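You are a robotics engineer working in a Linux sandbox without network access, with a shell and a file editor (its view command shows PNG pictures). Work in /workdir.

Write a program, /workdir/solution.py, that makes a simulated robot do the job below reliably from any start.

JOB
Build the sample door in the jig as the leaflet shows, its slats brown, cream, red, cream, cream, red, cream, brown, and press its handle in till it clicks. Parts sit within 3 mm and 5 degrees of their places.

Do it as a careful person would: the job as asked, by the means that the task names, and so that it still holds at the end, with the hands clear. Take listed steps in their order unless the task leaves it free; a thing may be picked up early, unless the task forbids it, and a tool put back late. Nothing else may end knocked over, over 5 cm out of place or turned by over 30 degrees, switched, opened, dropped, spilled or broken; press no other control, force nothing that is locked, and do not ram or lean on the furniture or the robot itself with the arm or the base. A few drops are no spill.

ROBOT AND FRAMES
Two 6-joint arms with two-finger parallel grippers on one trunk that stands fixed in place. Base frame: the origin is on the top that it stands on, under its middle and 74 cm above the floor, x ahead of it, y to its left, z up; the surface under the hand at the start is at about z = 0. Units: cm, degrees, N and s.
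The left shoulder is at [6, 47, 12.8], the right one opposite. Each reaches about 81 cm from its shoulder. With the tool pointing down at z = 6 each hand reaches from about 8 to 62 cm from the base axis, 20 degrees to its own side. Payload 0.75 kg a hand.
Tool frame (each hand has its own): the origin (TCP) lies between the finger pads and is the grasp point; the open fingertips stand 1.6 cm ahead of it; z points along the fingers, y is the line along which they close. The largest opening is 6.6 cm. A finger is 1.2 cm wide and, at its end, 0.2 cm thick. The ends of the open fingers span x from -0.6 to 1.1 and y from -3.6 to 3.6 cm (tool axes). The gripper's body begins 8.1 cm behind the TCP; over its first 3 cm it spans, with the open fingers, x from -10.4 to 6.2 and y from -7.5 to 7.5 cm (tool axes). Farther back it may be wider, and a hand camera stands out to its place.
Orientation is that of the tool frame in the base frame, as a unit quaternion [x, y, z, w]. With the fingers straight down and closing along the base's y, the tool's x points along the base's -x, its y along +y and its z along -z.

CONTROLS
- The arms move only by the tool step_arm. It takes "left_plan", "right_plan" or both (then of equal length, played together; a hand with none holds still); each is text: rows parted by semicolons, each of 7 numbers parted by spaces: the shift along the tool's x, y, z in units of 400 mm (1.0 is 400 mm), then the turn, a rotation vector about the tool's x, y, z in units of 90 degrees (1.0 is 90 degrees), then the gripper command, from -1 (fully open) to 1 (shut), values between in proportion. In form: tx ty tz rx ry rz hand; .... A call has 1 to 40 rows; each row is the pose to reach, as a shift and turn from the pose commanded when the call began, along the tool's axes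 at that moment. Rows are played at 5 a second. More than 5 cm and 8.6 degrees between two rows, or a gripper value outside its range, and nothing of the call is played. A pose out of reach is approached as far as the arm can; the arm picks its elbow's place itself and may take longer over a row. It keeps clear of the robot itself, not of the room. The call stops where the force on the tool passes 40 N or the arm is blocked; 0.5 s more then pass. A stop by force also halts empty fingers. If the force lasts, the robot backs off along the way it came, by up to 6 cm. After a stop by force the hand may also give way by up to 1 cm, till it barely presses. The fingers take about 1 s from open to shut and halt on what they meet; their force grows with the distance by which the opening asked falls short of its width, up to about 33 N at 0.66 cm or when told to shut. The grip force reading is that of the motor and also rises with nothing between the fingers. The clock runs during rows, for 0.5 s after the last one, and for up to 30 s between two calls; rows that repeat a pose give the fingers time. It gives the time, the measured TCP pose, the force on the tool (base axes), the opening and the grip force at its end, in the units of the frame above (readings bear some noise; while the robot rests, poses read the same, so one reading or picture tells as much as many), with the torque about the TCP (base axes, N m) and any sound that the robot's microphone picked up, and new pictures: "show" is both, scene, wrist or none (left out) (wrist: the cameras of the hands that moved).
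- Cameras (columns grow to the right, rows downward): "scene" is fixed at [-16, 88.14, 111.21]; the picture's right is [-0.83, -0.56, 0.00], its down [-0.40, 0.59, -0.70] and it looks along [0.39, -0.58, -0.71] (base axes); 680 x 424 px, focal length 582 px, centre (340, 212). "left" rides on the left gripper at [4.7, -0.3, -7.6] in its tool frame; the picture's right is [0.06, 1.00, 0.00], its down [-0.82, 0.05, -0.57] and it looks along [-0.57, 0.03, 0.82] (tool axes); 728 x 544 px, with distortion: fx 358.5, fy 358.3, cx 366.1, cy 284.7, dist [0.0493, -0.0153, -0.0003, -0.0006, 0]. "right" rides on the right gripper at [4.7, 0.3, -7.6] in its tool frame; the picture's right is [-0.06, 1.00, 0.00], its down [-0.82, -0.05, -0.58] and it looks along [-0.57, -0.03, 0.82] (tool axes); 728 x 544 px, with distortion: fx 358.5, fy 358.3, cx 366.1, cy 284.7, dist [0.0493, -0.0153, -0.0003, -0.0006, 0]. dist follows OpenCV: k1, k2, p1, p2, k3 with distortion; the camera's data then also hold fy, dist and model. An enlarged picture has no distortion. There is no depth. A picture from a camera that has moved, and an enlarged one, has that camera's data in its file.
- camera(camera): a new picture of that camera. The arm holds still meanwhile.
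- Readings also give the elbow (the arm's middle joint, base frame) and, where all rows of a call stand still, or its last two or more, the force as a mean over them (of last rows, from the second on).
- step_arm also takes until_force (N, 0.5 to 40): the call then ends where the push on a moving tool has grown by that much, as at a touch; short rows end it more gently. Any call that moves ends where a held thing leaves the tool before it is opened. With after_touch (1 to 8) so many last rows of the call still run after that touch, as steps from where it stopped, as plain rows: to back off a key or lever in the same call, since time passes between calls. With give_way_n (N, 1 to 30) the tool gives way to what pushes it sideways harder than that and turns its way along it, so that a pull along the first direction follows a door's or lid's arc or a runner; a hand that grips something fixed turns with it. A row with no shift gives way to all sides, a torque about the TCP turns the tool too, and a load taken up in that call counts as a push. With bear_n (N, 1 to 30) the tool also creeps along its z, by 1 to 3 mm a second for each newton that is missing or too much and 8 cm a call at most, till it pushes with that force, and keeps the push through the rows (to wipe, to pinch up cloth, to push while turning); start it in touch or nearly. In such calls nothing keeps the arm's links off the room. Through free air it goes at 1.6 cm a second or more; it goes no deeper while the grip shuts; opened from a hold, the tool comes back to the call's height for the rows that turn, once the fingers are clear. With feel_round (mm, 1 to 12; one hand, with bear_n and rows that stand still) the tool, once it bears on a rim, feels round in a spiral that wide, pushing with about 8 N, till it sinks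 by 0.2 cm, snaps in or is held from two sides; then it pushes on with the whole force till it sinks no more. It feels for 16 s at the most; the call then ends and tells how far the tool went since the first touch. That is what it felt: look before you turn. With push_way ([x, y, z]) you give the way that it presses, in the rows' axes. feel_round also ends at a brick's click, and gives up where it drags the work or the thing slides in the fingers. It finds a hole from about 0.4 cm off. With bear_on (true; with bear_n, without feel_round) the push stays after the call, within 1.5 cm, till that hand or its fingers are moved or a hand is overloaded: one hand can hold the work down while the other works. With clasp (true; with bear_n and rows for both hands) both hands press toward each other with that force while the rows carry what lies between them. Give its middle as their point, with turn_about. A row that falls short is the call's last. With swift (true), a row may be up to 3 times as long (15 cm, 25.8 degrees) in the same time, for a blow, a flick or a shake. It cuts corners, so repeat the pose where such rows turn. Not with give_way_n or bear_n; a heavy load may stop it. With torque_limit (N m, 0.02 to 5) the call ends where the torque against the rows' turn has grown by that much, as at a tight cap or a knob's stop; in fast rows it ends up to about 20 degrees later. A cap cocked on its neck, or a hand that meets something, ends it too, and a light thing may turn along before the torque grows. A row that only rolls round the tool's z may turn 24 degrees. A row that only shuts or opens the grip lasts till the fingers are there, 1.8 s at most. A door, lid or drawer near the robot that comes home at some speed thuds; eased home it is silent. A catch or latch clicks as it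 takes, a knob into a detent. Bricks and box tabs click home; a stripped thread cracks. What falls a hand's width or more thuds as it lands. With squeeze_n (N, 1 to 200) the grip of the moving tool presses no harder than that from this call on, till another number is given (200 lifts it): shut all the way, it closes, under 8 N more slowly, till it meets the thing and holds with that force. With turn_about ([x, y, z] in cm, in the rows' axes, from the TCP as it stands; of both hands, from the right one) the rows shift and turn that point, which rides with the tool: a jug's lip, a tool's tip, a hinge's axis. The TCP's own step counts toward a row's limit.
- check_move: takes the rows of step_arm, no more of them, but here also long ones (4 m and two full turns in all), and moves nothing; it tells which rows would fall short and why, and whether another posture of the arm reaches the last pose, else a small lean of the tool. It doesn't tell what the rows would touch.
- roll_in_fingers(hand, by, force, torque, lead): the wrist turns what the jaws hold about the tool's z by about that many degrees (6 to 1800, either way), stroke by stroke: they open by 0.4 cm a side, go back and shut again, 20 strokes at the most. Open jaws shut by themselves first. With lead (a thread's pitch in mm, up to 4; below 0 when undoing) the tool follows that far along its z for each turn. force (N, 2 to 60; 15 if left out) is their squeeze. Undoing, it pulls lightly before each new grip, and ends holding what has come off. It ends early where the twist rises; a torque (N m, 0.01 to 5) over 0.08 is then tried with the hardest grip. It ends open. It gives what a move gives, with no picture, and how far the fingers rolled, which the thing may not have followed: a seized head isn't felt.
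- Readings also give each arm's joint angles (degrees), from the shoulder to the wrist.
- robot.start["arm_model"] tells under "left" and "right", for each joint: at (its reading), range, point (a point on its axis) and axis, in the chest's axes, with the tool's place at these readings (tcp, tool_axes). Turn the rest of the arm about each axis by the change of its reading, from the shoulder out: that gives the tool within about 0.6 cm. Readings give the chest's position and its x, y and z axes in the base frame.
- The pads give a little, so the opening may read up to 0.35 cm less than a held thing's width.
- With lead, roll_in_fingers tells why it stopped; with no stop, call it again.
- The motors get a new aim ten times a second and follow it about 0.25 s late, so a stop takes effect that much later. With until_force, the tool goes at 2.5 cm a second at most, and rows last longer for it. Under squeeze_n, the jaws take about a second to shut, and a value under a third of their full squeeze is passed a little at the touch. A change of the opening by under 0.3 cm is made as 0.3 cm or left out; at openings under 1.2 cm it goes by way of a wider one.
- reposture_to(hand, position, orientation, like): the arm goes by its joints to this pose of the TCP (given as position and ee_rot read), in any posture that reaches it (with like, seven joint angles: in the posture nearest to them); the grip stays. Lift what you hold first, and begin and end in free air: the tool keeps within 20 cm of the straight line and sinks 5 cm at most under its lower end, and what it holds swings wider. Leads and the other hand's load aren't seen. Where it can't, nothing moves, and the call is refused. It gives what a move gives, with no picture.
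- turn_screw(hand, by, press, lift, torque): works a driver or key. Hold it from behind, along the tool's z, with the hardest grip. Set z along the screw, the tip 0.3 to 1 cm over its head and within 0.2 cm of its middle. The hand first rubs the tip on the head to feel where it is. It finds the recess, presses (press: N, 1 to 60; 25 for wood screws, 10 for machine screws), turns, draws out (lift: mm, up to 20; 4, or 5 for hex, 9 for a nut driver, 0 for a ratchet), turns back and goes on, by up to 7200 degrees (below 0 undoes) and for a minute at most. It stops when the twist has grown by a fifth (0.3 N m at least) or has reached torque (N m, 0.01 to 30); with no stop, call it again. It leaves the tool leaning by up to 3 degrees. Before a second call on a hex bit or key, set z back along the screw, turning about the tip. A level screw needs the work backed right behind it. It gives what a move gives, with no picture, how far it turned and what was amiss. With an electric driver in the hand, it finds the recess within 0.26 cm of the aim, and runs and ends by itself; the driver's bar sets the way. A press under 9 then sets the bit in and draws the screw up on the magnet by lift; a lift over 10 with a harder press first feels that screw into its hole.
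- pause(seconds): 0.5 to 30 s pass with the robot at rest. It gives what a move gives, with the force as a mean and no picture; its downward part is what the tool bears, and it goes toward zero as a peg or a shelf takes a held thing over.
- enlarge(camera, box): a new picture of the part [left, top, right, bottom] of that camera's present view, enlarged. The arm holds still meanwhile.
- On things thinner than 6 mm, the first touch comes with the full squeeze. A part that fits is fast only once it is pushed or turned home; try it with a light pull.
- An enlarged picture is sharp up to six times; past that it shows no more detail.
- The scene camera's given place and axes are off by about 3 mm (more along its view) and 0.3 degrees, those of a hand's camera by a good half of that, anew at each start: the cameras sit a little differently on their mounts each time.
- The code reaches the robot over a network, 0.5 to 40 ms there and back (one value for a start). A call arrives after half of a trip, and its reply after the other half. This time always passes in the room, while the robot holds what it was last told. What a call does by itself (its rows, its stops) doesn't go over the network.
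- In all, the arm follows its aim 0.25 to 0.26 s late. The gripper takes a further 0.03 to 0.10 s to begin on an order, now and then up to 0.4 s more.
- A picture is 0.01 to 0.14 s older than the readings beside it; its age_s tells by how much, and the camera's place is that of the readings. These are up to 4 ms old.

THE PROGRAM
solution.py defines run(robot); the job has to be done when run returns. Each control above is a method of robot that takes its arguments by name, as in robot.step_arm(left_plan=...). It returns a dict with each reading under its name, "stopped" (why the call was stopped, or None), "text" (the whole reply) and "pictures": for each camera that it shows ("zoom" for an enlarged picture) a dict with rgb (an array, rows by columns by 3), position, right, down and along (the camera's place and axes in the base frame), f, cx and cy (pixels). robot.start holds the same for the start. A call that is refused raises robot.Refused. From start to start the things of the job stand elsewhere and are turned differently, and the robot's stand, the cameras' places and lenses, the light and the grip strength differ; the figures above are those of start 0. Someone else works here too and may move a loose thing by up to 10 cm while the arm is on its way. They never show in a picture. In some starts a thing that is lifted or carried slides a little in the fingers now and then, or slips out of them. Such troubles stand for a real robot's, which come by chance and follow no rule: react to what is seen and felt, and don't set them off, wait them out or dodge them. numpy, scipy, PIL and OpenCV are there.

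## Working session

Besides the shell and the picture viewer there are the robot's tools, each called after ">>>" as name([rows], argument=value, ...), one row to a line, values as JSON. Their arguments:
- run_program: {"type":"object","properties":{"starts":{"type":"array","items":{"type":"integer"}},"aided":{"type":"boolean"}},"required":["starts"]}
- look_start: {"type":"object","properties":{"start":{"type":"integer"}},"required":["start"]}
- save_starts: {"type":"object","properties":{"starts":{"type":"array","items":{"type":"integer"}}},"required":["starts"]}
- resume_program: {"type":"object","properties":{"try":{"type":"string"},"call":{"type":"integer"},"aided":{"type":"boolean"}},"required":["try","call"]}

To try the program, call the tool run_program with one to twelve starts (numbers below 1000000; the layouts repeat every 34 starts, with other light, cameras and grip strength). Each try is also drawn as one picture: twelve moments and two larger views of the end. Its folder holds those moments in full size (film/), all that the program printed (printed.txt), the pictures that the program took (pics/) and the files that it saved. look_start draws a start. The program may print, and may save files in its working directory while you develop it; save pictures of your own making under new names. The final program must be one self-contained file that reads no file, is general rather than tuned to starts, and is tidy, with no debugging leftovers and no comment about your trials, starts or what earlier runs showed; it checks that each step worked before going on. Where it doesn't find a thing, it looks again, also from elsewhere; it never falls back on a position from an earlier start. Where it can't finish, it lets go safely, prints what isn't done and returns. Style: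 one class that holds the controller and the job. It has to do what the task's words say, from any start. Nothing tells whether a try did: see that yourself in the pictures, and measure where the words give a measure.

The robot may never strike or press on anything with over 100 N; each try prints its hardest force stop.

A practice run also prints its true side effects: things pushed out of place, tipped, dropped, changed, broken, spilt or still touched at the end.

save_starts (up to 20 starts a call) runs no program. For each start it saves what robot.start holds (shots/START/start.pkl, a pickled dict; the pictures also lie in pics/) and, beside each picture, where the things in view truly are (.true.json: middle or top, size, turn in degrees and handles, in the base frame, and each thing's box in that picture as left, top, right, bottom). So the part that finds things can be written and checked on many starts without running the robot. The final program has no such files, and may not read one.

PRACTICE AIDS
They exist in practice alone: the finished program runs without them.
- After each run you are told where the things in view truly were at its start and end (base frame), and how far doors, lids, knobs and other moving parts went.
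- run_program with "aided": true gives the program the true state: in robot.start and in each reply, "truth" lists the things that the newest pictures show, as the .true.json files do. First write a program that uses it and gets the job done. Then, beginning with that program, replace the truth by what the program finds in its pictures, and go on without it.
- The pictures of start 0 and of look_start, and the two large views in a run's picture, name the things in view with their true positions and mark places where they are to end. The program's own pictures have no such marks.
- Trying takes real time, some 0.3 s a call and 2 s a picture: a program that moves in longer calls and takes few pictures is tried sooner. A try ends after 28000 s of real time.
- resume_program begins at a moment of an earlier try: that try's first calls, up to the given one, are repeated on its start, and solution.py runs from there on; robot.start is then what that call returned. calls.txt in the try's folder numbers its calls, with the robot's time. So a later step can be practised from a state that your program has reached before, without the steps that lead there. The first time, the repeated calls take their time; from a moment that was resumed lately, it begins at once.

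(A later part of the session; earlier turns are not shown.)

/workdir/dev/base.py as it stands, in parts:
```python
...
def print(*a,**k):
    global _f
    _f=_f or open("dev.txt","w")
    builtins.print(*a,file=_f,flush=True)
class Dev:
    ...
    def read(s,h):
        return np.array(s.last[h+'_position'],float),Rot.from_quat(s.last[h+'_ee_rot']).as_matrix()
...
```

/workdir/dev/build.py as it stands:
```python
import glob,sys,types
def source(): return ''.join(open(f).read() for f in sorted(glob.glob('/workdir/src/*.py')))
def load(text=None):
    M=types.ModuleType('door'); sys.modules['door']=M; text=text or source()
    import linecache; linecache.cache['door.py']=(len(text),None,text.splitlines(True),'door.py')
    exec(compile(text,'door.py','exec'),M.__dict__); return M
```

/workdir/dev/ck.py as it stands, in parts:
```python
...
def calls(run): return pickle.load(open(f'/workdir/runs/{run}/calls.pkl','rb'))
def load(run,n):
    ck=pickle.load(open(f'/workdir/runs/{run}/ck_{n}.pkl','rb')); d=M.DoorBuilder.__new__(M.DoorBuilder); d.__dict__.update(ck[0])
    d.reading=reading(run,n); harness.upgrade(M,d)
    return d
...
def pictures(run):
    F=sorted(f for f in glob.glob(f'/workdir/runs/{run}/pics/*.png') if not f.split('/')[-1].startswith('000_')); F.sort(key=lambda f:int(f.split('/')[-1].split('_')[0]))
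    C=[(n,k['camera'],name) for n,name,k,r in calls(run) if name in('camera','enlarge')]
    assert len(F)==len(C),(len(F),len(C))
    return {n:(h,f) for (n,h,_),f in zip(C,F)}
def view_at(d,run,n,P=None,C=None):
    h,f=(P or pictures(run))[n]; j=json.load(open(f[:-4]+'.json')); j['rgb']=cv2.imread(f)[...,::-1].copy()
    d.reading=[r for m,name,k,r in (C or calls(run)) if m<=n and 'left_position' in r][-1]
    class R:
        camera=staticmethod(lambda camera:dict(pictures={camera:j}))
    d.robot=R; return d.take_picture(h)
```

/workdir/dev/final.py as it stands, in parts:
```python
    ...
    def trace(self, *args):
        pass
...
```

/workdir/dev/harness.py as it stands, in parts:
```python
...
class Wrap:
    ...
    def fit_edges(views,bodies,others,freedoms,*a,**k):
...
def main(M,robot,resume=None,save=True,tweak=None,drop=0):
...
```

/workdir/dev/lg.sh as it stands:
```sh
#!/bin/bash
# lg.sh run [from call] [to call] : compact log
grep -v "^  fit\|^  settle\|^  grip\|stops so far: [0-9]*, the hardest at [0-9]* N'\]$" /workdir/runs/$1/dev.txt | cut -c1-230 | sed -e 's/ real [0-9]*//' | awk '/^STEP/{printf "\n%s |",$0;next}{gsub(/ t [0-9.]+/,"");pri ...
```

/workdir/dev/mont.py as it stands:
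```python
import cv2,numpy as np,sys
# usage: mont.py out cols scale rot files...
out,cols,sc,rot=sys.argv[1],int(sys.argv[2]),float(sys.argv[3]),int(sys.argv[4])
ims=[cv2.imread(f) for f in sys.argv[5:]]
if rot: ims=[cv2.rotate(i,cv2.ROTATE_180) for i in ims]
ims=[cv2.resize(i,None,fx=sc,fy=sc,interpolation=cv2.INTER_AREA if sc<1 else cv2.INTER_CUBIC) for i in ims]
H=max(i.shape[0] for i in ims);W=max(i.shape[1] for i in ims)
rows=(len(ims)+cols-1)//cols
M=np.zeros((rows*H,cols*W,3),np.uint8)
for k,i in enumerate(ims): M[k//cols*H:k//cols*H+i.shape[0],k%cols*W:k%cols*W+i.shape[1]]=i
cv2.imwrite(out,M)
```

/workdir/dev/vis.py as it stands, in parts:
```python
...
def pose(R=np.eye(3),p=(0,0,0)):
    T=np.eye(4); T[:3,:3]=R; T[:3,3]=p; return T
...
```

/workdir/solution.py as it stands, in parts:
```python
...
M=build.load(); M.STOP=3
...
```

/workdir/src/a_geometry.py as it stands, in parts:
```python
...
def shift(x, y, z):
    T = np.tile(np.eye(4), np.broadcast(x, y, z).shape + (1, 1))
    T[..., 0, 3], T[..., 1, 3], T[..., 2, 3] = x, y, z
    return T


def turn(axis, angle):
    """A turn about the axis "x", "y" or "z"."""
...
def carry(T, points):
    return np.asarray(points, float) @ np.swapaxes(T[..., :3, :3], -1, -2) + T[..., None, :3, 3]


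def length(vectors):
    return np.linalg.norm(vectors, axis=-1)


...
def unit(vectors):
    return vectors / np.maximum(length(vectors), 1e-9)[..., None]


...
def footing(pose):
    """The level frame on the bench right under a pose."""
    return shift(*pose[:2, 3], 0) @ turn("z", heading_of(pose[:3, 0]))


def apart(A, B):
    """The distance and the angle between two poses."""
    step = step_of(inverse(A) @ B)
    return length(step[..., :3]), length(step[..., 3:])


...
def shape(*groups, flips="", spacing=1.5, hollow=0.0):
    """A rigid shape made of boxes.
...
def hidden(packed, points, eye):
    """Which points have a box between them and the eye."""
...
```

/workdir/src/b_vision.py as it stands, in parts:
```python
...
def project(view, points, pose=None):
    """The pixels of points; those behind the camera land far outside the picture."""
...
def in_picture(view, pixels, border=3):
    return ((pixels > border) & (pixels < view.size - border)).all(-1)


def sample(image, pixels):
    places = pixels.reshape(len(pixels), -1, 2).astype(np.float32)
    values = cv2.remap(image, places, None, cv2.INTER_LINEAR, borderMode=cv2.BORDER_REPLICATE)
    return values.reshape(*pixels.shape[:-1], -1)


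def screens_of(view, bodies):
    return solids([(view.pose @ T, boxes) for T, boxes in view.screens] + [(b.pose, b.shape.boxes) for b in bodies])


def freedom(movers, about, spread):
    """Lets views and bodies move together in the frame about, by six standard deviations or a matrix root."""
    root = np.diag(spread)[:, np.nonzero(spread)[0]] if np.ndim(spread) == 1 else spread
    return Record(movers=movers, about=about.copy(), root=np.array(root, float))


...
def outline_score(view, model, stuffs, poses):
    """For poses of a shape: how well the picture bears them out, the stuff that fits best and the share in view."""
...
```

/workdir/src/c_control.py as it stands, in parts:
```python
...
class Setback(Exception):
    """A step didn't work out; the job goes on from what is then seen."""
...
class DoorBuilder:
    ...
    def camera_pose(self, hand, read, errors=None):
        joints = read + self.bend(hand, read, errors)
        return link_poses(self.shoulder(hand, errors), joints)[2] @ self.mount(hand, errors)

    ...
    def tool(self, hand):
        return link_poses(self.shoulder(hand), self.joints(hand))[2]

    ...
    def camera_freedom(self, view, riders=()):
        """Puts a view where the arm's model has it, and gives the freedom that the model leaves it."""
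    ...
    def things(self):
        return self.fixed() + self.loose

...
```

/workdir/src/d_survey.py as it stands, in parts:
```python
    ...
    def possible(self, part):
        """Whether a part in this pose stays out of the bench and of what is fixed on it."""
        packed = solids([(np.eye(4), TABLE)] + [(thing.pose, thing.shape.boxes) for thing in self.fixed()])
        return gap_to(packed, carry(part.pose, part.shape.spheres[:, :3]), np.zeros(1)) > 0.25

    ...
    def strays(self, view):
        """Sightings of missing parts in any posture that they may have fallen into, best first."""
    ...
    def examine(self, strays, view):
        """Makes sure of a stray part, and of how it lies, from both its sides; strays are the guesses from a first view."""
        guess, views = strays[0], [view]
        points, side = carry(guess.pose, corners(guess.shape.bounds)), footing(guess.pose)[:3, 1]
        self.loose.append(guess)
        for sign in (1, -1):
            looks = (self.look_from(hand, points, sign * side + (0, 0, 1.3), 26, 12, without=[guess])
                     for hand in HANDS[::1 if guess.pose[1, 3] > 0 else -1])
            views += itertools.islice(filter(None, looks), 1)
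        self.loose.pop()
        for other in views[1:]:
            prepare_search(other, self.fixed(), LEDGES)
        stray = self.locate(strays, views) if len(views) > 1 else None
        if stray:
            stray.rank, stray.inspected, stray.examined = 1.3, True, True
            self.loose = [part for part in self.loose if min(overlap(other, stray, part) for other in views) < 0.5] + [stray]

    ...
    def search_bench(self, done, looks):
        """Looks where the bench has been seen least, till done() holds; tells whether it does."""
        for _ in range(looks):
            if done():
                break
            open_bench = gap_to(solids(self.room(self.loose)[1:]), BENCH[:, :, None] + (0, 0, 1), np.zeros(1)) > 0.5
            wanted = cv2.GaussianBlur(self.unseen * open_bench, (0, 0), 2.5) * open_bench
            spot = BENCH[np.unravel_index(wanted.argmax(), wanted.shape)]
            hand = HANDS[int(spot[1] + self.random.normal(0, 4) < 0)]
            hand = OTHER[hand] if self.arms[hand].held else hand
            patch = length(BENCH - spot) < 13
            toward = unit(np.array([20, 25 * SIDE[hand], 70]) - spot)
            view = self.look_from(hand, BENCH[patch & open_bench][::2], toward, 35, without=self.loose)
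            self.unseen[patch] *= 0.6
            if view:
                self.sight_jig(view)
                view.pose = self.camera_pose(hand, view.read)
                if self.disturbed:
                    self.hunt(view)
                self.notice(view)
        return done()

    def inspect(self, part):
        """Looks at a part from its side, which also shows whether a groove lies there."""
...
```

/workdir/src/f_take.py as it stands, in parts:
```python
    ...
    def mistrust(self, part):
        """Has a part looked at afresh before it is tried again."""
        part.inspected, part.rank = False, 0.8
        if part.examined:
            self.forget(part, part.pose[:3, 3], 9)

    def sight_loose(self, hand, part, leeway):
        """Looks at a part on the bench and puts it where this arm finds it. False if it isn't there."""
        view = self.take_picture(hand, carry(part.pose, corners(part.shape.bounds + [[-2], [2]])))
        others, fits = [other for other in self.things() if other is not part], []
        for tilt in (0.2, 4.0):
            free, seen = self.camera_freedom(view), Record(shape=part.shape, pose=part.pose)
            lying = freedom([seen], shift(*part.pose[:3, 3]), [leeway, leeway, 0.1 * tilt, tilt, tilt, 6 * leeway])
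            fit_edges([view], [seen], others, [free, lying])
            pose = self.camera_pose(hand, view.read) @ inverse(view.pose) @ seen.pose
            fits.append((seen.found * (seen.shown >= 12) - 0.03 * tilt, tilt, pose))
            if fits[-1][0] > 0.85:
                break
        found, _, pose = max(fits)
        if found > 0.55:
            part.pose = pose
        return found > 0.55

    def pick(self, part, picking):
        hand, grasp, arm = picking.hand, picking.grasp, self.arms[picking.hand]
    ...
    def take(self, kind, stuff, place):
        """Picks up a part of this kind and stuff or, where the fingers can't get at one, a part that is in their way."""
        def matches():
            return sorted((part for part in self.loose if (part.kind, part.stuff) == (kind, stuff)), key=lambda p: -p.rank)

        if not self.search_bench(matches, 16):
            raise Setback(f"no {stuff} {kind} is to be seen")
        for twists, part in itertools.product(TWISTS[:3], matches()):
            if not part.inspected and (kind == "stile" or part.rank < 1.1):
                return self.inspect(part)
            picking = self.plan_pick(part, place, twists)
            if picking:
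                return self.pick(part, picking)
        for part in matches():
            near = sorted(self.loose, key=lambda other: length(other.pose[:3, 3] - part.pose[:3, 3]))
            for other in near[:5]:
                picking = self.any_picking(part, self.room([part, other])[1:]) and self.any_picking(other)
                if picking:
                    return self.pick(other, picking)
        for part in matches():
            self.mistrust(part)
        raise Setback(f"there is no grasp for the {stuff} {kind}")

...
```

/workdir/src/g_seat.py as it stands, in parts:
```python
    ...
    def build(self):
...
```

>>> run_program(starts=[81])

```text
start 81: the program ran to its end; ended at 336 s after 218 calls; force stops 0; side effects: none; picture: runs/032_start81/film.png
truly, at the start (base frame, cm): grooved oak stile middle [25.6, -27.3, 1.0], turned -89.0 degrees; grooved oak stile middle [25.4, -41.5, 1.0], turned -114.0 degrees; plain oak rail middle [15.5, 7.4, 1.5], turned -165.0 degrees; walnut slat middle [28.0, 28.7, 0.8], turned -91.0 degrees; maple slat middle [15.6, 20.1, 0.8], turned -74.0 degrees; cherry slat middle [39.4, 28.0, 0.8], turned -96.0 degrees; maple slat middle [44.8, 19.3, 0.8], turned 86.0 degrees; plain oak rail middle [-6.2, -20.0, 1.5], turned -68.0 degrees; maple slat middle [43.2, -0.4, 0.8], turned 146.0 degrees; cherry slat middle [4.9, 23.8, 0.8], turned -128.0 degrees; maple slat middle [23.2, 24.2, 0.8], turned 80.0 degrees; walnut slat middle [33.4, 25.3, 0.8], turned -80.0 degrees; slotted oak rail middle [30.5, -20.2, 1.5], turned 4.0 degrees; brass carrying handle middle [9.3, -9.9, 0.7], turned -114.0 degrees; leaflet middle [57.4, 33.0, 13.3], turned -90.0 degrees
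truly, at the end (base frame, cm): grooved oak stile middle [31.0, 9.1, 12.8], turned 90.0 degrees; grooved oak stile middle [31.0, -9.1, 12.8], turned -90.0 degrees; plain oak rail middle [31.0, 0.0, 4.5], turned -90.0 degrees; walnut slat middle [28.0, 28.7, 0.8], turned -91.0 degrees; maple slat middle [15.6, 20.1, 0.8], turned -74.0 degrees; cherry slat middle [39.4, 28.0, 0.8], turned -96.0 degrees; maple slat middle [44.8, 19.3, 0.8], turned 86.0 degrees; plain oak rail middle [-6.2, -20.0, 1.5], turned -68.0 degrees; maple slat middle [37.7, 43.9, 0.8], turned 20.0 degrees; cherry slat middle [4.9, 23.8, 0.8], turned -128.0 degrees; maple slat middle [23.2, 24.2, 0.8], turned 80.0 degrees; walnut slat middle [33.4, 25.3, 0.8], turned -80.0 degrees; slotted oak rail middle [30.5, -20.2, 1.5], turned 4.0 degrees; brass carrying handle middle [9.3, -9.9, 0.7], turned -114.0 degrees
```

```bash
cd /workdir; dev/lg.sh 032_start81 | cut -c1-200 | head -20; cd runs/031_start81/pics; ls *.png | sort -n | awk -F_ '$1>=69 && $1<300' | tr '\n' ' '; python /workdir/dev/mont.py /tmp/m1.png 6 0.37 0 $(ls *.png | sort -n | awk -F_ '$1>=69 && $1<260' | head -48)
```

```text
 SURVEY 136.0 [31.12 -0.05] offset [ 0.21 -0.06] worst 0.9 minrank 1.06 WRONG rail oak as slat brown [ -6.2 -20. ] r1.17 ['leaflet', 'stand'];
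STEP 0 None call 78 t 136.0 | pick ['slat'] call 78;
STEP 0 left call 91 t 150.6 | put_down ['left'] call 92;
STEP 0 None call 97 t 161.7 | inspect ['stile'] call 97;
STEP 0 None call 99 t 166.4 | pick ['stile'] call 99;
STEP 0 right call 110 t 182.2 | hand_over ['right'] call 111;
STEP 0 left call 126 t 203.7 | watch ['stile'] call 127;   trace thread 0 [ 1.19 -0.03 -1.64 -2.01 -0.04 -1.73] [ 0.23 -1.51  0.22];
STEP 1 None call 143 t 228.6 | confirm [] call 143;   heights [-0.01 -0.01];
STEP 1 None call 144 t 228.6 | inspect ['stile'] call 144;
STEP 1 None call 146 t 233.4 | pick ['stile'] call 146;
STEP 1 right call 158 t 249.2 | watch ['stile'] call 159;   trace thread 0 [ 1.15 -0.05 -1.79 -2.05 -0.01 -1.91] [-0.41 -2.06 -0.58];
STEP 2 None call 173 t 274.7 | confirm [] call 173;   heights [-0.01 -0.01];
STEP 2 None call 174 t 274.7 | pick ['rail'] call 174;
STEP 2 left call 184 t 292.9 | hand_over ['left'] call 185;
STEP 2 right call 198 t 308.3 | watch ['rail'] call 199;   trace thread 0 [ 7.92  0.19 -1.16 -8.08  0.2  -1.04] [-0.4   0.42 -0.05];
STEP 3 None call 217 t 335.8 | confirm [] call 217;   heights [0.01 0.03];
STEP 3 None call 218 t 335.8 | Traceback (most recent call last):;   File "/workdir/dev/harness.py", line 140, in main;     d.build();     ~~~~~~~^^;   File "door.py", line 2112, in build;     self.ad
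069_left.png 072_left.png 079_right.png 082_zoom.png 084_zoom.png 091_right.png 095_right.png 099_left.png 100_right.png 102_left.png 103_right.png 110_left.png 114_zoom.png 115_left.png 120_zoom.png 121_left.png 124_zoom.png 125_left.png 130_left.png 133_right.png 135_zoom.png 139_zoom.png 146_right.png 150_zoom.png 151_right.png 153_zoom.png 154_right.png 156_zoom.png 157_right.png 163_right.png 166_zoom.png 169_zoom.png 174_right.png 178_right.png 182_left.png 183_right.png 185_left.png 186_right.png 193_left.png 197_zoom.png 198_left.png 205_zoom.png 206_left.png 208_zoom.png 209_left.png 215_left.png 217_left.png 221_zoom.png 224_zoom.png 230_left.png 234_left.png 237_right.png 238_left.png 240_right.png 241_left.png 248_right.png 251_zoom.png 252_right.png 254_zoom.png 255_right.png 258_zoom.png 259_right.png 264_right.png 266_zoom.png 269_zoom.png 275_left.png 279_left.png 282_right.png 283_left.png 285_right.png 286_left.png 293_right.png 296_zoom.png 297_right.png 299_zoom.png 
```

```bash
cd /workdir/runs/031_start81/pics; python /workdir/dev/mont.py /tmp/m1.png 4 0.55 0 079_right.png 133_right.png 166_zoom.png 169_zoom.png 174_right.png 178_right.png 182_left.png 193_left.png
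```

```text
(no output)
```

View /tmp/m1.png

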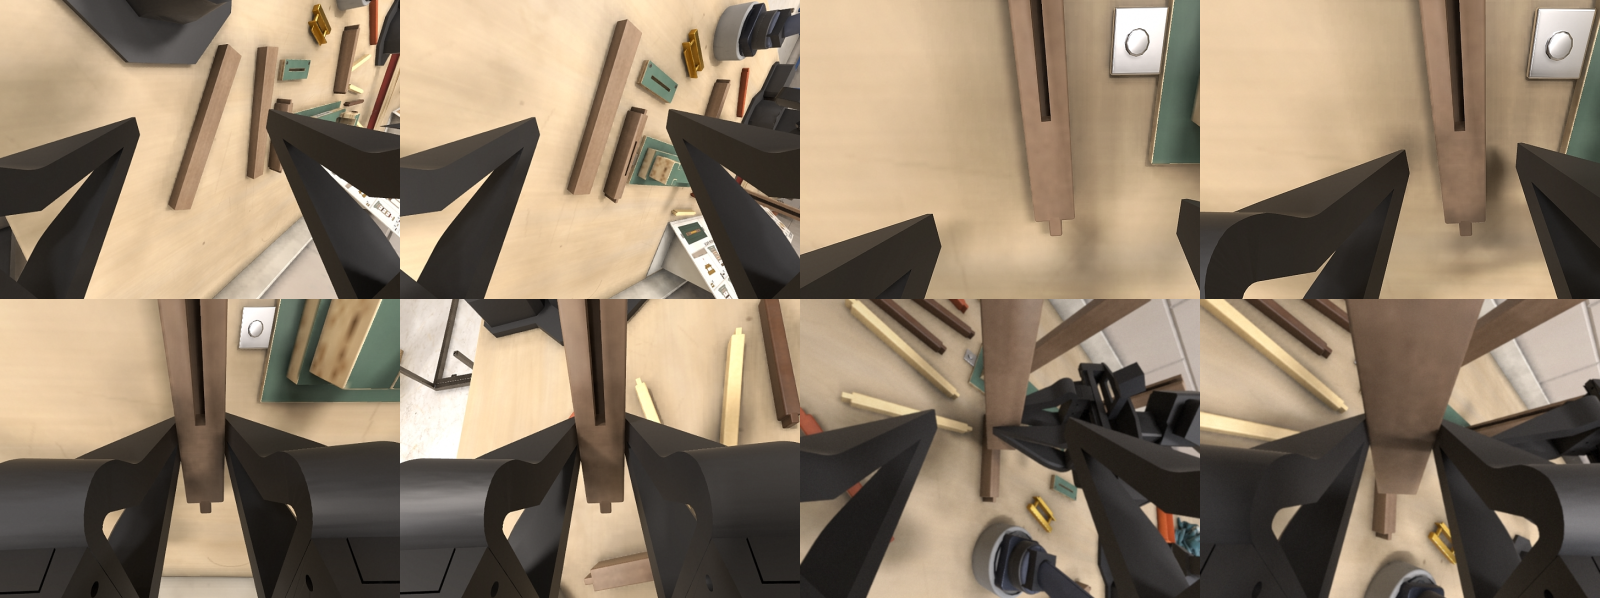

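```bash
cd /workdir/dev; cat > t_slot.py <<'EOF'
from ck import *
import re,os
def ratio(view,pose):
    spots = M.carry(pose, [(x, y, 1.5) for y in (0, -0.6, 0.6) for x in np.linspace(-2.7, 2.7, 10)])
    pixels, eye = M.project(view, spots), view.pose[:3, 3]
    seen = (M.in_picture(view, pixels) & ~M.hidden(M.screens_of(view, []), spots, eye)).reshape(3, -1).all(0)
    slot, *lips = M.sample(view.tone, pixels[:, None]).sum((1, 2)).reshape(3, -1)[:, seen]
    return seen.sum(), M.unit(eye - pose[:3, 3]) @ pose[:3, 2], np.median(slot / np.minimum(*lips)) if seen.any() else 0
out={'rail':[],'slotted rail':[]}
for run in sorted(os.listdir('/workdir/runs')):
    if run[:3] not in('023','026','029'): continue
    try: P=pictures(run); C=calls(run)
    except Exception as e: print(run,'skip'); continue
    for m in re.finditer(r"^pick \['(rail|slotted rail)'\] call (\d+)",open(f'/workdir/runs/{run}/dev.txt').read(),re.M):
        kind,n=m.group(1),int(m.group(2)); cks=[int(f.split('_')[-1][:-4]) for f in glob.glob(f'/workdir/runs/{run}/ck_*.pkl')]
        d=load(run,max(c for c in cks if c<=n))
        for k in [k for k in sorted(P) if k>n][:2]:
            if 'zoom' not in P[k][1]: continue
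            v=view_at(d,run,k,P,C); t=d.tool(v.hand)[:2,3]
            parts=[p for p in d.loose if p.kind==kind and M.length(p.pose[:2,3]-t)<14]
            if not parts: continue
            p=min(parts,key=lambda p:M.length(p.pose[:2,3]-t)); seen=M.Record(shape=p.shape,pose=p.pose)
            M.fit_edges([v],[seen],[o for o in d.things() if o is not p],[d.camera_freedom(v),M.freedom([seen],M.shift(*p.pose[:3,3]),[.6,.6,.02,.2,.2,3.6])])
            if seen.found>.55: out[kind].append((*ratio(v,seen.pose),seen.found,run,k))
for kind,o in out.items():
    print(kind,len(o)); print(' '.join(f'{r:.2f}({n},{f:.1f})' for n,f,r,fo,run,k in sorted(o,key=lambda t:t[2])))
pickle.dump(out,open('/tmp/slot.pkl','wb'))
EOF
timeout 560 python t_slot.py
```

```text
rail 161
0.99(6,1.0) 0.99(6,1.0) 1.00(5,1.0) 1.00(4,1.0) 1.00(4,1.0) 1.00(10,0.6) 1.00(5,1.0) 1.00(6,1.0) 1.01(6,1.0) 1.01(5,1.0) 1.01(10,-0.0) 1.01(10,0.3) 1.01(6,1.0) 1.01(10,0.8) 1.01(6,1.0) 1.01(7,1.0) 1.01(10,0.5) 1.01(5,1.0) 1.01(10,0.6) 1.01(10,0.5) 1.01(6,1.0) 1.01(10,0.9) 1.01(5,1.0) 1.01(10,-0.0) 1.01(4,1.0) 1.01(8,1.0) 1.01(7,1.0) 1.01(4,1.0) 1.01(6,1.0) 1.01(7,1.0) 1.01(8,1.0) 1.01(4,1.0) 1.01(8,1.0) 1.01(6,1.0) 1.01(4,1.0) 1.01(6,1.0) 1.01(4,1.0) 1.01(7,1.0) 1.01(10,0.7) 1.01(6,1.0) 1.01(4,1.0) 1.01(5,1.0) 1.01(6,1.0) 1.02(5,1.0) 1.02(7,1.0) 1.02(5,1.0) 1.02(6,0.9) 1.02(4,1.0) 1.02(6,1.0) 1.02(10,0.5) 1.02(10,0.9) 1.02(10,0.7) 1.02(4,1.0) 1.02(7,1.0) 1.02(10,0.8) 1.02(4,1.0) 1.02(6,1.0) 1.02(10,0.7) 1.02(5,1.0) 1.02(6,1.0) 1.02(8,1.0) 1.02(6,1.0) 1.02(7,1.0) 1.02(5,1.0) 1.02(6,1.0) 1.02(5,1.0) 1.02(4,1.0) 1.02(10,0.8) 1.02(5,1.0) 1.02(6,1.0) 1.02(4,0.9) 1.02(10,0.0) 1.02(6,1.0) 1.02(6,1.0) 1.02(10,0.9) 1.02(10,-0.0) 1.02(6,1.0) 1.02(4,1.0) 1.02(4,1.0) 1.02(10,0.8) 1.03(10,0.8) 1.03(5,1.0) 1.03(6,1.0) 1.03(5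,1.0) 1.03(10,0.9) 1.03(4,1.0) 1.03(4,1.0) 1.03(5,1.0) 1.03(5,1.0) 1.03(6,1.0) 1.03(6,0.9) 1.03(10,0.8) 1.03(6,1.0) 1.03(7,1.0) 1.03(7,1.0) 1.03(4,1.0) 1.03(7,1.0) 1.03(4,1.0) 1.03(6,1.0) 1.03(10,0.9) 1.03(10,0.9) 1.03(10,0.8) 1.03(5,1.0) 1.04(4,0.9) 1.04(5,1.0) 1.04(10,0.0) 1.04(5,1.0) 1.04(10,0.9) 1.04(6,1.0) 1.04(6,1.0) 1.04(10,0.8) 1.04(7,1.0) 1.04(6,1.0) 1.04(6,1.0) 1.04(6,1.0) 1.04(6,1.0) 1.04(10,0.0) 1.04(6,1.0) 1.04(5,1.0) 1.04(4,1.0) 1.04(10,0.0) 1.04(6,1.0) 1.04(6,1.0) 1.04(6,1.0) 1.04(6,1.0) 1.04(6,1.0) 1.04(6,1.0) 1.04(5,1.0) 1.05(6,1.0) 1.05(6,1.0) 1.05(6,1.0) 1.05(10,0.8) 1.05(6,1.0) 1.05(4,1.0) 1.05(6,1.0) 1.05(6,1.0) 1.05(10,0.0) 1.05(10,0.7) 1.05(6,1.0) 1.05(6,1.0) 1.05(6,1.0) 1.05(6,1.0) 1.05(6,1.0) 1.05(6,1.0) 1.05(6,0.8) 1.06(6,1.0) 1.06(5,0.8) 1.06(6,1.0) 1.06(6,1.0) 1.06(6,1.0) 1.06(10,0.8) 1.07(6,1.0) 1.07(6,1.0) 1.07(3,1.0) 1.07(6,1.0) 1.07(10,0.8) 1.07(10,-0.0) 1.10(6,1.0) 1.11(4,1.0) 1.11(4,1.0) 1.14(10,-0.0)
slotted rail 72
0.30(10,0.7) 0.40(4,1.0) 0.45(10,0.4) 0.46(4,1.0) 0.46(4,1.0) 0.46(4,0.9) 0.46(5,1.0) 0.47(10,0.8) 0.48(4,0.9) 0.48(10,0.7) 0.48(10,0.7) 0.50(10,0.4) 0.51(10,0.9) 0.51(10,0.8) 0.51(6,1.0) 0.52(6,1.0) 0.53(10,0.3) 0.55(10,0.4) 0.55(10,0.9) 0.55(10,0.8) 0.56(10,0.8) 0.57(10,0.9) 0.57(10,0.9) 0.58(10,0.9) 0.58(10,0.9) 0.58(8,0.9) 0.58(4,1.0) 0.58(10,0.7) 0.58(5,1.0) 0.58(10,1.0) 0.58(10,0.9) 0.59(5,1.0) 0.59(9,0.9) 0.59(4,1.0) 0.60(4,1.0) 0.60(10,0.9) 0.61(10,0.5) 0.61(10,0.5) 0.61(5,1.0) 0.61(10,0.8) 0.63(10,0.4) 0.63(4,1.0) 0.64(8,0.9) 0.64(8,1.0) 0.64(10,0.8) 0.64(3,1.0) 0.64(10,0.6) 0.65(10,0.8) 0.66(4,1.0) 0.66(3,1.0) 0.67(4,1.0) 0.67(10,0.7) 0.67(5,1.0) 0.68(10,0.3) 0.69(10,0.7) 0.70(5,1.0) 0.71(4,1.0) 0.71(4,1.0) 0.71(10,0.6) 0.73(4,1.0) 0.73(4,1.0) 0.74(4,1.0) 0.80(4,1.0) 0.80(10,0.4) 0.80(10,0.3) 0.83(5,1.0) 0.83(10,0.3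) 0.85(10,0.4) 1.01(10,-0.1) 1.01(10,-0.0) 1.04(10,-0.0) 1.04(10,-0.0)
```

```bash
cd /workdir; python - <<'EOF'
def sub(f,a,b,n=1):
    s=open(f).read(); assert s.count(a)>=1,(f,a); s=s.replace(a,b) if n==0 else s.replace(a,b,n); open(f,'w').write(s)
sub('src/d_survey.py','''            if done():
                break
            open_bench''','''            if done():
                break
            doubtful = [part for part in self.surplus() if not part.inspected]
            if doubtful:
                self.inspect(min(doubtful, key=lambda part: part.rank))
                continue
            open_bench''')
sub('src/f_take.py','''        if found > 0.55:
            part.pose = pose
        return found > 0.55
''','''        if found > 0.55:
            part.pose, view.pose = pose, self.camera_pose(hand, view.read)
            self.check_slot(view, part)
        return found > 0.55
''')
sub('src/f_take.py','''        if not self.search_bench(matches, 16):
''','''        if not self.search_bench(matches, 16):
            for part in self.surplus():
                self.mistrust(part)
''')
EOF
python dev/edit.py <<'EOF'
@@ hollow_score
def shows_slot(view, pose):
    """Whether a rail in this pose has a slot in its top, or None where a close view doesn't tell."""
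    spots = carry(pose, [(x, y, 1.5) for y in (0, -0.6, 0.6) for x in np.linspace(-2.7, 2.7, 10)])
    pixels, eye = project(view, spots), view.pose[:3, 3]
    seen = (in_picture(view, pixels) & ~hidden(screens_of(view, []), spots, eye)).reshape(3, -1).all(0)
    if seen.sum() < 3 or unit(eye - pose[:3, 3]) @ pose[:3, 2] < 0.3:
        return None
    slot, *lips = sample(view.tone, pixels[:, None]).sum((1, 2)).reshape(3, -1)[:, seen]
    return np.median(slot / np.minimum(*lips)) < 0.92
@@ find_leaflet
    def known(self):
        """How many parts of each kind and stuff are built in, held or known on the bench."""
        held = [arm.held for arm in self.arms.values() if arm.held]
        return Counter((part.kind, part.stuff) for part in self.built + self.loose + held)

    def missing(self):
        return Counter(STEPS) - self.known()

    def surplus(self):
        """The loose parts of which there seem to be more than the door needs, so that some must be mistaken."""
        return [part for part in self.loose if (part.kind, part.stuff) in self.known() - Counter(STEPS)]
@@ mistrust
    def check_slot(self, view, part):
        """Sees in a close view that a rail has a slot if it should, and only then; if not, notes what it really is."""
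        if part.kind == "rail":
            pose = part.pose @ turn("x", 180 * (part.pose[2, 2] < 0))
            if not shows_slot(view, pose):
                return
            part.kind, part.pose = "slotted rail", pose
        elif part.kind != "slotted rail" or shows_slot(view, part.pose) in (True, None):
            return
        elif ("rail", "oak") in self.missing():
            part.kind = "rail"
        else:
            part.pose = part.pose @ turn("x", 180)
        part.shape, part.inspected, part.examined, self.surveyed = SHAPES[part.kind], True, True, False
        raise Setback("a rail isn't as it seemed from afar")
EOF
sed -n '/def known/,/def recheck/p' src/d_survey.py; python -c "
import sys; sys.path.insert(0,'dev'); import build; build.load()"
```

```text
    def known(self):
        """How many parts of each kind and stuff are built in, held or known on the bench."""
        held = [arm.held for arm in self.arms.values() if arm.held]
        return Counter((part.kind, part.stuff) for part in self.built + self.loose + held)

    def missing(self):
        return Counter(STEPS) - self.known()

    def surplus(self):
        """The loose parts of which there seem to be more than the door needs, so that some must be mistaken."""
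        return [part for part in self.loose if (part.kind, part.stuff) in self.known() - Counter(STEPS)]

    def recheck(self, view, part):
```

```bash
cd /workdir; ls runs/029_start65/ck_* | sed 's/.*ck_//;s/.pkl//' | sort -n | tr '\n' ' '; cat > solution.py <<'EOF'
import sys; sys.path.insert(0,'/workdir/dev')
from harness import *
M=build.load(); M.STOP=3
def run(robot): main(M,robot,resume=('029_start65',150))
EOF
```

```text
43 52 58 62 64 76 90 107 108 119 135 136 144 150 156 165 179 195 196 205 212 218 220 222 231 250 268 269 271 273 281 298 319 322 324 335 350 358 371 389 409 410 412 414 417 419 428 446 471 472 474 482 507 530 552 554 586 588 613 624 646 670 692 744 778 810 832 841 849 886 896 912 913 916 918 927 934 956 965 980 1001 1002 1004 1018 1028 1044 1045 1077 1110 1143 1176 1208 1242 1274 
```

>>> resume_program(try="029_start65", call=150)

```text
start 65: the program ran to its end; ended at 337 s after 61 calls; force stops 0; side effects: none; picture: runs/033_start65/film.png
truly, at the start (base frame, cm): grooved oak stile middle [45.3, -17.1, 1.0], turned -64.0 degrees; grooved oak stile middle [48.2, -30.4, 1.0], turned -91.0 degrees; plain oak rail middle [22.0, 17.1, 1.5], turned -93.0 degrees; walnut slat middle [36.8, 45.3, 0.8], turned 75.0 degrees; maple slat middle [23.5, 42.3, 0.8], turned -96.0 degrees; cherry slat middle [48.4, 38.8, 0.8], turned 79.0 degrees; maple slat middle [47.4, 27.8, 0.8], turned -4.0 degrees; plain oak rail middle [21.2, -29.9, 1.5], turned 47.0 degrees; maple slat middle [55.1, 43.9, 0.8], turned -89.0 degrees; cherry slat middle [29.8, 39.0, 0.8], turned -96.0 degrees; maple slat middle [4.1, 23.7, 0.8], turned 53.0 degrees; walnut slat middle [42.8, 42.9, 0.8], turned -97.0 degrees; slotted oak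 rail middle [53.8, 2.8, 1.5], turned 100.0 degrees; brass carrying handle middle [30.0, 4.4, 0.7], turned -166.0 degrees; leaflet middle [67.2, 43.5, 13.3], turned -91.0 degrees
truly, at the end (base frame, cm): grooved oak stile middle [41.0, 0.9, 12.8], turned -90.0 degrees; grooved oak stile middle [41.0, 19.1, 12.8], turned 90.0 degrees; plain oak rail middle [22.0, 17.1, 1.5], turned -93.0 degrees; walnut slat middle [36.8, 45.3, 0.8], turned 75.0 degrees; maple slat middle [23.5, 42.3, 0.8], turned -96.0 degrees; cherry slat middle [48.4, 38.8, 0.8], turned 79.0 degrees; maple slat middle [47.4, 27.8, 0.8], turned -4.0 degrees; plain oak rail middle [23.3, -7.9, 1.9], turned 25.0 degrees; maple slat middle [55.1, 43.9, 0.8], turned -89.0 degrees; cherry slat middle [29.8, 39.0, 0.8], turned -96.0 degrees; maple slat middle [4.1, 23.7, 0.8], turned 53.0 degrees; walnut slat middle [42.8, 42.9, 0.8], turned -97.0 degrees; slotted oak rail middle [41.0, 10.0, 4.5], turned -90.0 degrees; brass carrying handle middle [30.0, 4.4, 0.7], turned -166.0 degrees
```

```bash
cd /workdir; dev/lg.sh 033_start65 | cut -c1-700 | head; cd runs/033_start65/pics; ls *.png | sort -n | tr '\n' ' '; python /workdir/dev/mont.py /tmp/m1.png 4 0.55 0 $(ls *.png | sort -n | grep -v ^000 | head -12)
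```

```text
STEP 2 None call 150 t 0 | examine [] call 155;   trace locate rail 1.06 0 130.0 0.85 0.74 [0.71 0.9  0.89] [30.66 -9.7   1.99] [-0.12  0.99 -0.01];   trace locate rail 1.0 0 129.0 0.88 0.76 [0.71 0.9  0.9 ] [30.61 -9.57  1.85] [-0.12  0.99 -0.01];   trace locate rail 0.99 0 127.0 0.8 0.76 [0.72 0.9  0.9 ] [30.63 -9.61  1.88] [0.13 0.99 0.01];   trace locate rail 0.98 0 129.0 0.89 0.76 [0.71 0.9  0.9 ] [30.61 -9.55  1.87] [-0.13  0.99 -0.01];   trace locate rail 0.97 0 129.0 0.88 0.76 [0.71 0.9  0.9 ] [30.61 -9.57  1.86] [-0.13  0.99 -0.01];   trace locate rail 0.92 0 129.0 0.83 0.77 [0.71 0.9  0.89] [30.61 -9.57  1.85] [0.12 0.99 0.01]; inspect ['slat'] call 159; examine [] call 163;   trac
STEP 2 right call 178 t 288.3 | hand_over ['right'] call 179;
STEP 2 left call 195 t 311.4 | watch ['rail'] call 196;   trace thread 0 [ 7.94 -0.08 -1.45 -8.06 -0.02 -1.54] [ 0.32 -0.32 -0.23];
STEP 3 None call 210 t 336.6 | confirm [] call 210;   heights [-0.12 -0.08];
STEP 3 None call 211 t 336.6 | Traceback (most recent call last):;   File "/workdir/dev/harness.py", line 140, in main;     d.build();     ~~~~~~~^^;   File "door.py", line 2153, in build;     self.advance();     ~~~~~~~~~~~~^^;   File "/workdir/dev/harness.py", line 70, in advance;     if s.confirmed>=getattr(M,'STOP',99): raise RuntimeError('enough');                                           ^^^^^^^^^^^^^^^^^^^^^^^^^^^^; RuntimeError: enough; ; end 336.6 82;
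181_right.png 185_left.png 187_right.png 189_right.png 192_right.png 194_left.png 197_right.png 201_right.png 203_zoom.png 206_zoom.png 212_right.png 215_right.png 219_left.png 220_right.png 222_left.png 223_right.png 230_left.png 234_zoom.png 235_left.png 237_zoom.png 238_left.png 240_zoom.png 241_left.png 246_left.png 
```

View /tmp/m1.png

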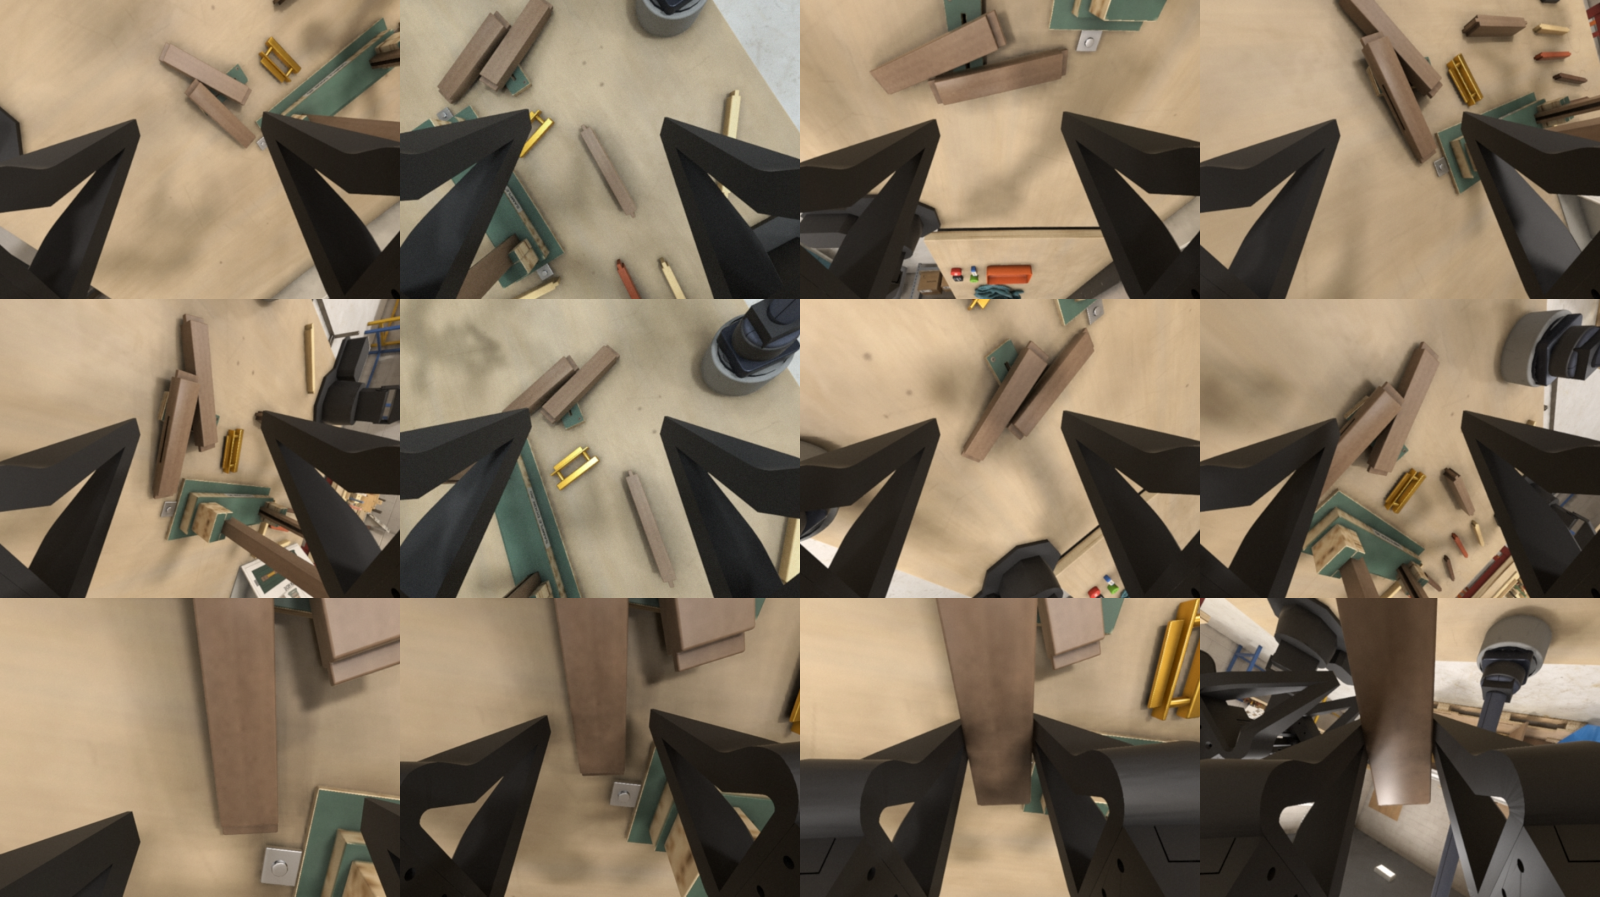

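```bash
cd /workdir; grep "locate\|examine\|inspect\|pick" runs/033_start65/dev.txt | cut -c1-150
```

```text
examine [] call 155 t 242.5 real 8
  trace locate rail 1.06 0 130.0 0.85 0.74 [0.71 0.9  0.89] [30.66 -9.7   1.99] [-0.12  0.99 -0.01]
  trace locate rail 1.0 0 129.0 0.88 0.76 [0.71 0.9  0.9 ] [30.61 -9.57  1.85] [-0.12  0.99 -0.01]
  trace locate rail 0.99 0 127.0 0.8 0.76 [0.72 0.9  0.9 ] [30.63 -9.61  1.88] [0.13 0.99 0.01]
  trace locate rail 0.98 0 129.0 0.89 0.76 [0.71 0.9  0.9 ] [30.61 -9.55  1.87] [-0.13  0.99 -0.01]
  trace locate rail 0.97 0 129.0 0.88 0.76 [0.71 0.9  0.9 ] [30.61 -9.57  1.86] [-0.13  0.99 -0.01]
  trace locate rail 0.92 0 129.0 0.83 0.77 [0.71 0.9  0.89] [30.61 -9.57  1.85] [0.12 0.99 0.01]
inspect ['slat'] call 159 t 251.2 real 13
examine [] call 163 t 257.8 real 18
  trace locate slotted rail 1.01 0 148.0 0.92 0.61 [0.78 0.88 0.87] [23.09 -7.69  1.87] [0.12 0.99 0.06]
  trace locate slotted rail 1.01 180 148.0 0.92 0.56 [0.79 0.87 0.88] [23.09 -7.69  1.87] [ 0.12 -0.99 -0.06]
  trace locate slotted rail 0.95 0 148.0 0.92 0.61 [0.78 0.88 0.87] [23.09 -7.69  1.88] [0.12 0.99 0.06]
  trace locate slotted rail 0.95 180 148.0 0.92 0.56 [0.79 0.87 0.88] [23.09 -7.69  1.88] [ 0.12 -0.99 -0.06]
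  trace locate slotted rail 0.92 0 150.0 0.92 0.62 [0.78 0.88 0.87] [23.09 -7.68  1.89] [0.12 0.99 0.06]
  trace locate slotted rail 0.92 180 150.0 0.92 0.57 [0.79 0.87 0.88] [23.09 -7.68  1.89] [ 0.12 -0.99 -0.06]
  trace locate slotted rail 0.91 0 168.0 0.83 0.56 [0.78 0.87 0.88] [23.09 -7.68  1.89] [-0.12  0.99 -0.06]
  trace locate slotted rail 0.91 180 168.0 0.83 0.62 [0.76 0.88 0.87] [23.09 -7.68  1.89] [-0.12 -0.99  0.06]
  trace locate slotted rail 0.91 0 150.0 0.91 0.61 [0.78 0.88 0.87] [23.09 -7.68  1.89] [0.12 0.99 0.06]
  trace locate slotted rail 0.91 180 150.0 0.91 0.56 [0.79 0.87 0.88] [23.09 -7.68  1.89] [ 0.12 -0.99 -0.06]
  trace locate slotted rail 0.88 0 165.0 0.82 0.56 [0.79 0.87 0.88] [23.09 -7.68  1.88] [-0.12  0.99 -0.06]
  trace locate slotted rail 0.88 180 165.0 0.82 0.62 [0.78 0.88 0.87] [23.09 -7.68  1.88] [-0.12 -0.99  0.06]
pick ['rail'] call 169 t 273.7 real 27
```

```bash
cd /workdir; python dev/edit.py <<'EOF'
@@ delete check_slot
@@ strays
    def tell_rail(self, part, views):
        """Settles by close views which kind a rail is and on which side its slot lies; True if it was mistaken."""
        if part.kind not in ("rail", "slotted rail"):
            return False
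        turned = part.pose @ turn("x", 180)
        top, bottom = ([shows_slot(view, pose) for view in views] for pose in (part.pose, turned))
        if any(top) and part.kind == "rail":
            part.kind = "slotted rail"
        elif any(bottom) and not any(top):
            part.kind, part.pose = "slotted rail", turned
        elif part.kind == "slotted rail" and False in top and not any(top):
            part.kind, part.pose = "rail" if False in bottom or ("rail", "oak") in self.missing() else part.kind, turned
        else:
            return False
        part.shape, part.inspected, part.examined = SHAPES[part.kind], True, True
        return True

    def locate(self, strays, views):
        """Fits each guess at a stray part freely in all the views, also turned over; gives the best fit, or None."""
        fits, others = [], self.things()
        for stray in strays:
            free = freedom([stray], stray.pose, [1, 1, 1, 10, 7, 7])
            fit_edges(views, [stray], others, [free, *map(self.camera_freedom, views)])
            for over in (0, 180) if stray.shape.hollow else (0,):
                pose = stray.pose @ turn("x", over)
                scores, _, shares = np.hstack([outline_score(view, stray.shape, [stray.stuff], pose[None]) for view in views])
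                score = scores @ shares / (shares.sum() + 0.01)
                self.trace("locate", stray.kind, stray.rank, over, stray.shown, stray.found, score, shares, pose[:3, 3], pose[2, :3])
                if stray.shown > 30 and stray.found > 0.6 and score > 0.45 and self.possible(stray):
                    fits.append(Record(merit=stray.found + 2 * score, stray=stray, poses=[pose, *(view.pose for view in views)]))
        if not fits:
            return None
        best = max(fits, key=lambda fit: fit.merit)
        stray = best.stray
        for thing, pose in zip((stray, *views), best.poses):
            thing.pose = pose
        self.tell_rail(stray, views)
        for rest in RESTS[stray.kind]:
            for level in footing(stray.pose) @ turn("z", np.array([0, 180]))[:, None] @ rest @ stray.shape.flips:
                far, angle = apart(level, stray.pose)
                stray.pose = next(iter(level[(far < 0.4) & (angle < 4)]), stray.pose)
        return stray
EOF
python - <<'EOF'
def sub(f,a,b,n=1):
    s=open(f).read(); assert s.count(a)>=1,(f,a); s=s.replace(a,b) if n==0 else s.replace(a,b,n); open(f,'w').write(s)
sub('/workdir/src/d_survey.py','guess, views = strays[0], [view]','guess, views = strays[0], [Record(**vars(view))]')
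sub('/workdir/src/f_take.py','''            self.check_slot(view, part)
''','''            if self.tell_rail(part, [view]):
                self.surveyed = False
                raise Setback("a rail isn't as it seemed from afar")
''')
EOF
python - <<'EOF'
import numpy as np
a=[(np.array([1.]),np.array([0]),np.array([.5])) for _ in range(3)]
print(np.hstack(a).shape, np.hstack(a))
EOF
```

```text
deleted check_slot
(3, 3) [[1.  1.  1. ]
 [0.  0.  0. ]
 [0.5 0.5 0.5]]
```

>>> resume_program(try="029_start65", call=150)

```text
start 65: the program ran to its end; ended at 319 s after 51 calls; force stops 0; side effects: none; picture: runs/034_start65/film.png
truly, at the start (base frame, cm): grooved oak stile middle [45.3, -17.1, 1.0], turned -64.0 degrees; grooved oak stile middle [48.2, -30.4, 1.0], turned -91.0 degrees; plain oak rail middle [22.0, 17.1, 1.5], turned -93.0 degrees; walnut slat middle [36.8, 45.3, 0.8], turned 75.0 degrees; maple slat middle [23.5, 42.3, 0.8], turned -96.0 degrees; cherry slat middle [48.4, 38.8, 0.8], turned 79.0 degrees; maple slat middle [47.4, 27.8, 0.8], turned -4.0 degrees; plain oak rail middle [21.2, -29.9, 1.5], turned 47.0 degrees; maple slat middle [55.1, 43.9, 0.8], turned -89.0 degrees; cherry slat middle [29.8, 39.0, 0.8], turned -96.0 degrees; maple slat middle [4.1, 23.7, 0.8], turned 53.0 degrees; walnut slat middle [42.8, 42.9, 0.8], turned -97.0 degrees; slotted oak rail middle [53.8, 2.8, 1.5], turned 100.0 degrees; brass carrying handle middle [30.0, 4.4, 0.7], turned -166.0 degrees; leaflet middle [67.2, 43.5, 13.3], turned -91.0 degrees
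truly, at the end (base frame, cm): grooved oak stile middle [41.0, 0.9, 12.8], turned -90.0 degrees; grooved oak stile middle [41.0, 19.1, 12.8], turned 90.0 degrees; plain oak rail middle [22.0, 17.1, 1.5], turned -93.0 degrees; walnut slat middle [36.8, 45.3, 0.8], turned 75.0 degrees; maple slat middle [23.5, 42.3, 0.8], turned -96.0 degrees; cherry slat middle [48.4, 38.8, 0.8], turned 79.0 degrees; maple slat middle [47.4, 27.8, 0.8], turned -4.0 degrees; plain oak rail middle [41.0, 10.0, 4.5], turned -90.0 degrees; maple slat middle [55.1, 43.9, 0.8], turned -89.0 degrees; cherry slat middle [29.8, 39.0, 0.8], turned -96.0 degrees; maple slat middle [4.1, 23.7, 0.8], turned 53.0 degrees; walnut slat middle [42.8, 42.9, 0.8], turned -97.0 degrees; slotted oak rail middle [30.8, -9.9, 1.9], turned 12.0 degrees; brass carrying handle middle [30.0, 4.4, 0.7], turned -166.0 degrees
```

```bash
cd /workdir; rm -rf dev/src_034; cp -r src dev/src_034; cat > solution.py <<'EOF'
import sys; sys.path.insert(0,'/workdir/dev')
from harness import *
M=build.load()
def run(robot): main(M,robot,drop=0.3)
EOF
df -h /workdir | tail -1; du -sh runs
```

```text
/dev/vda        252G   38G   44G  47% /
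37G	runs
```

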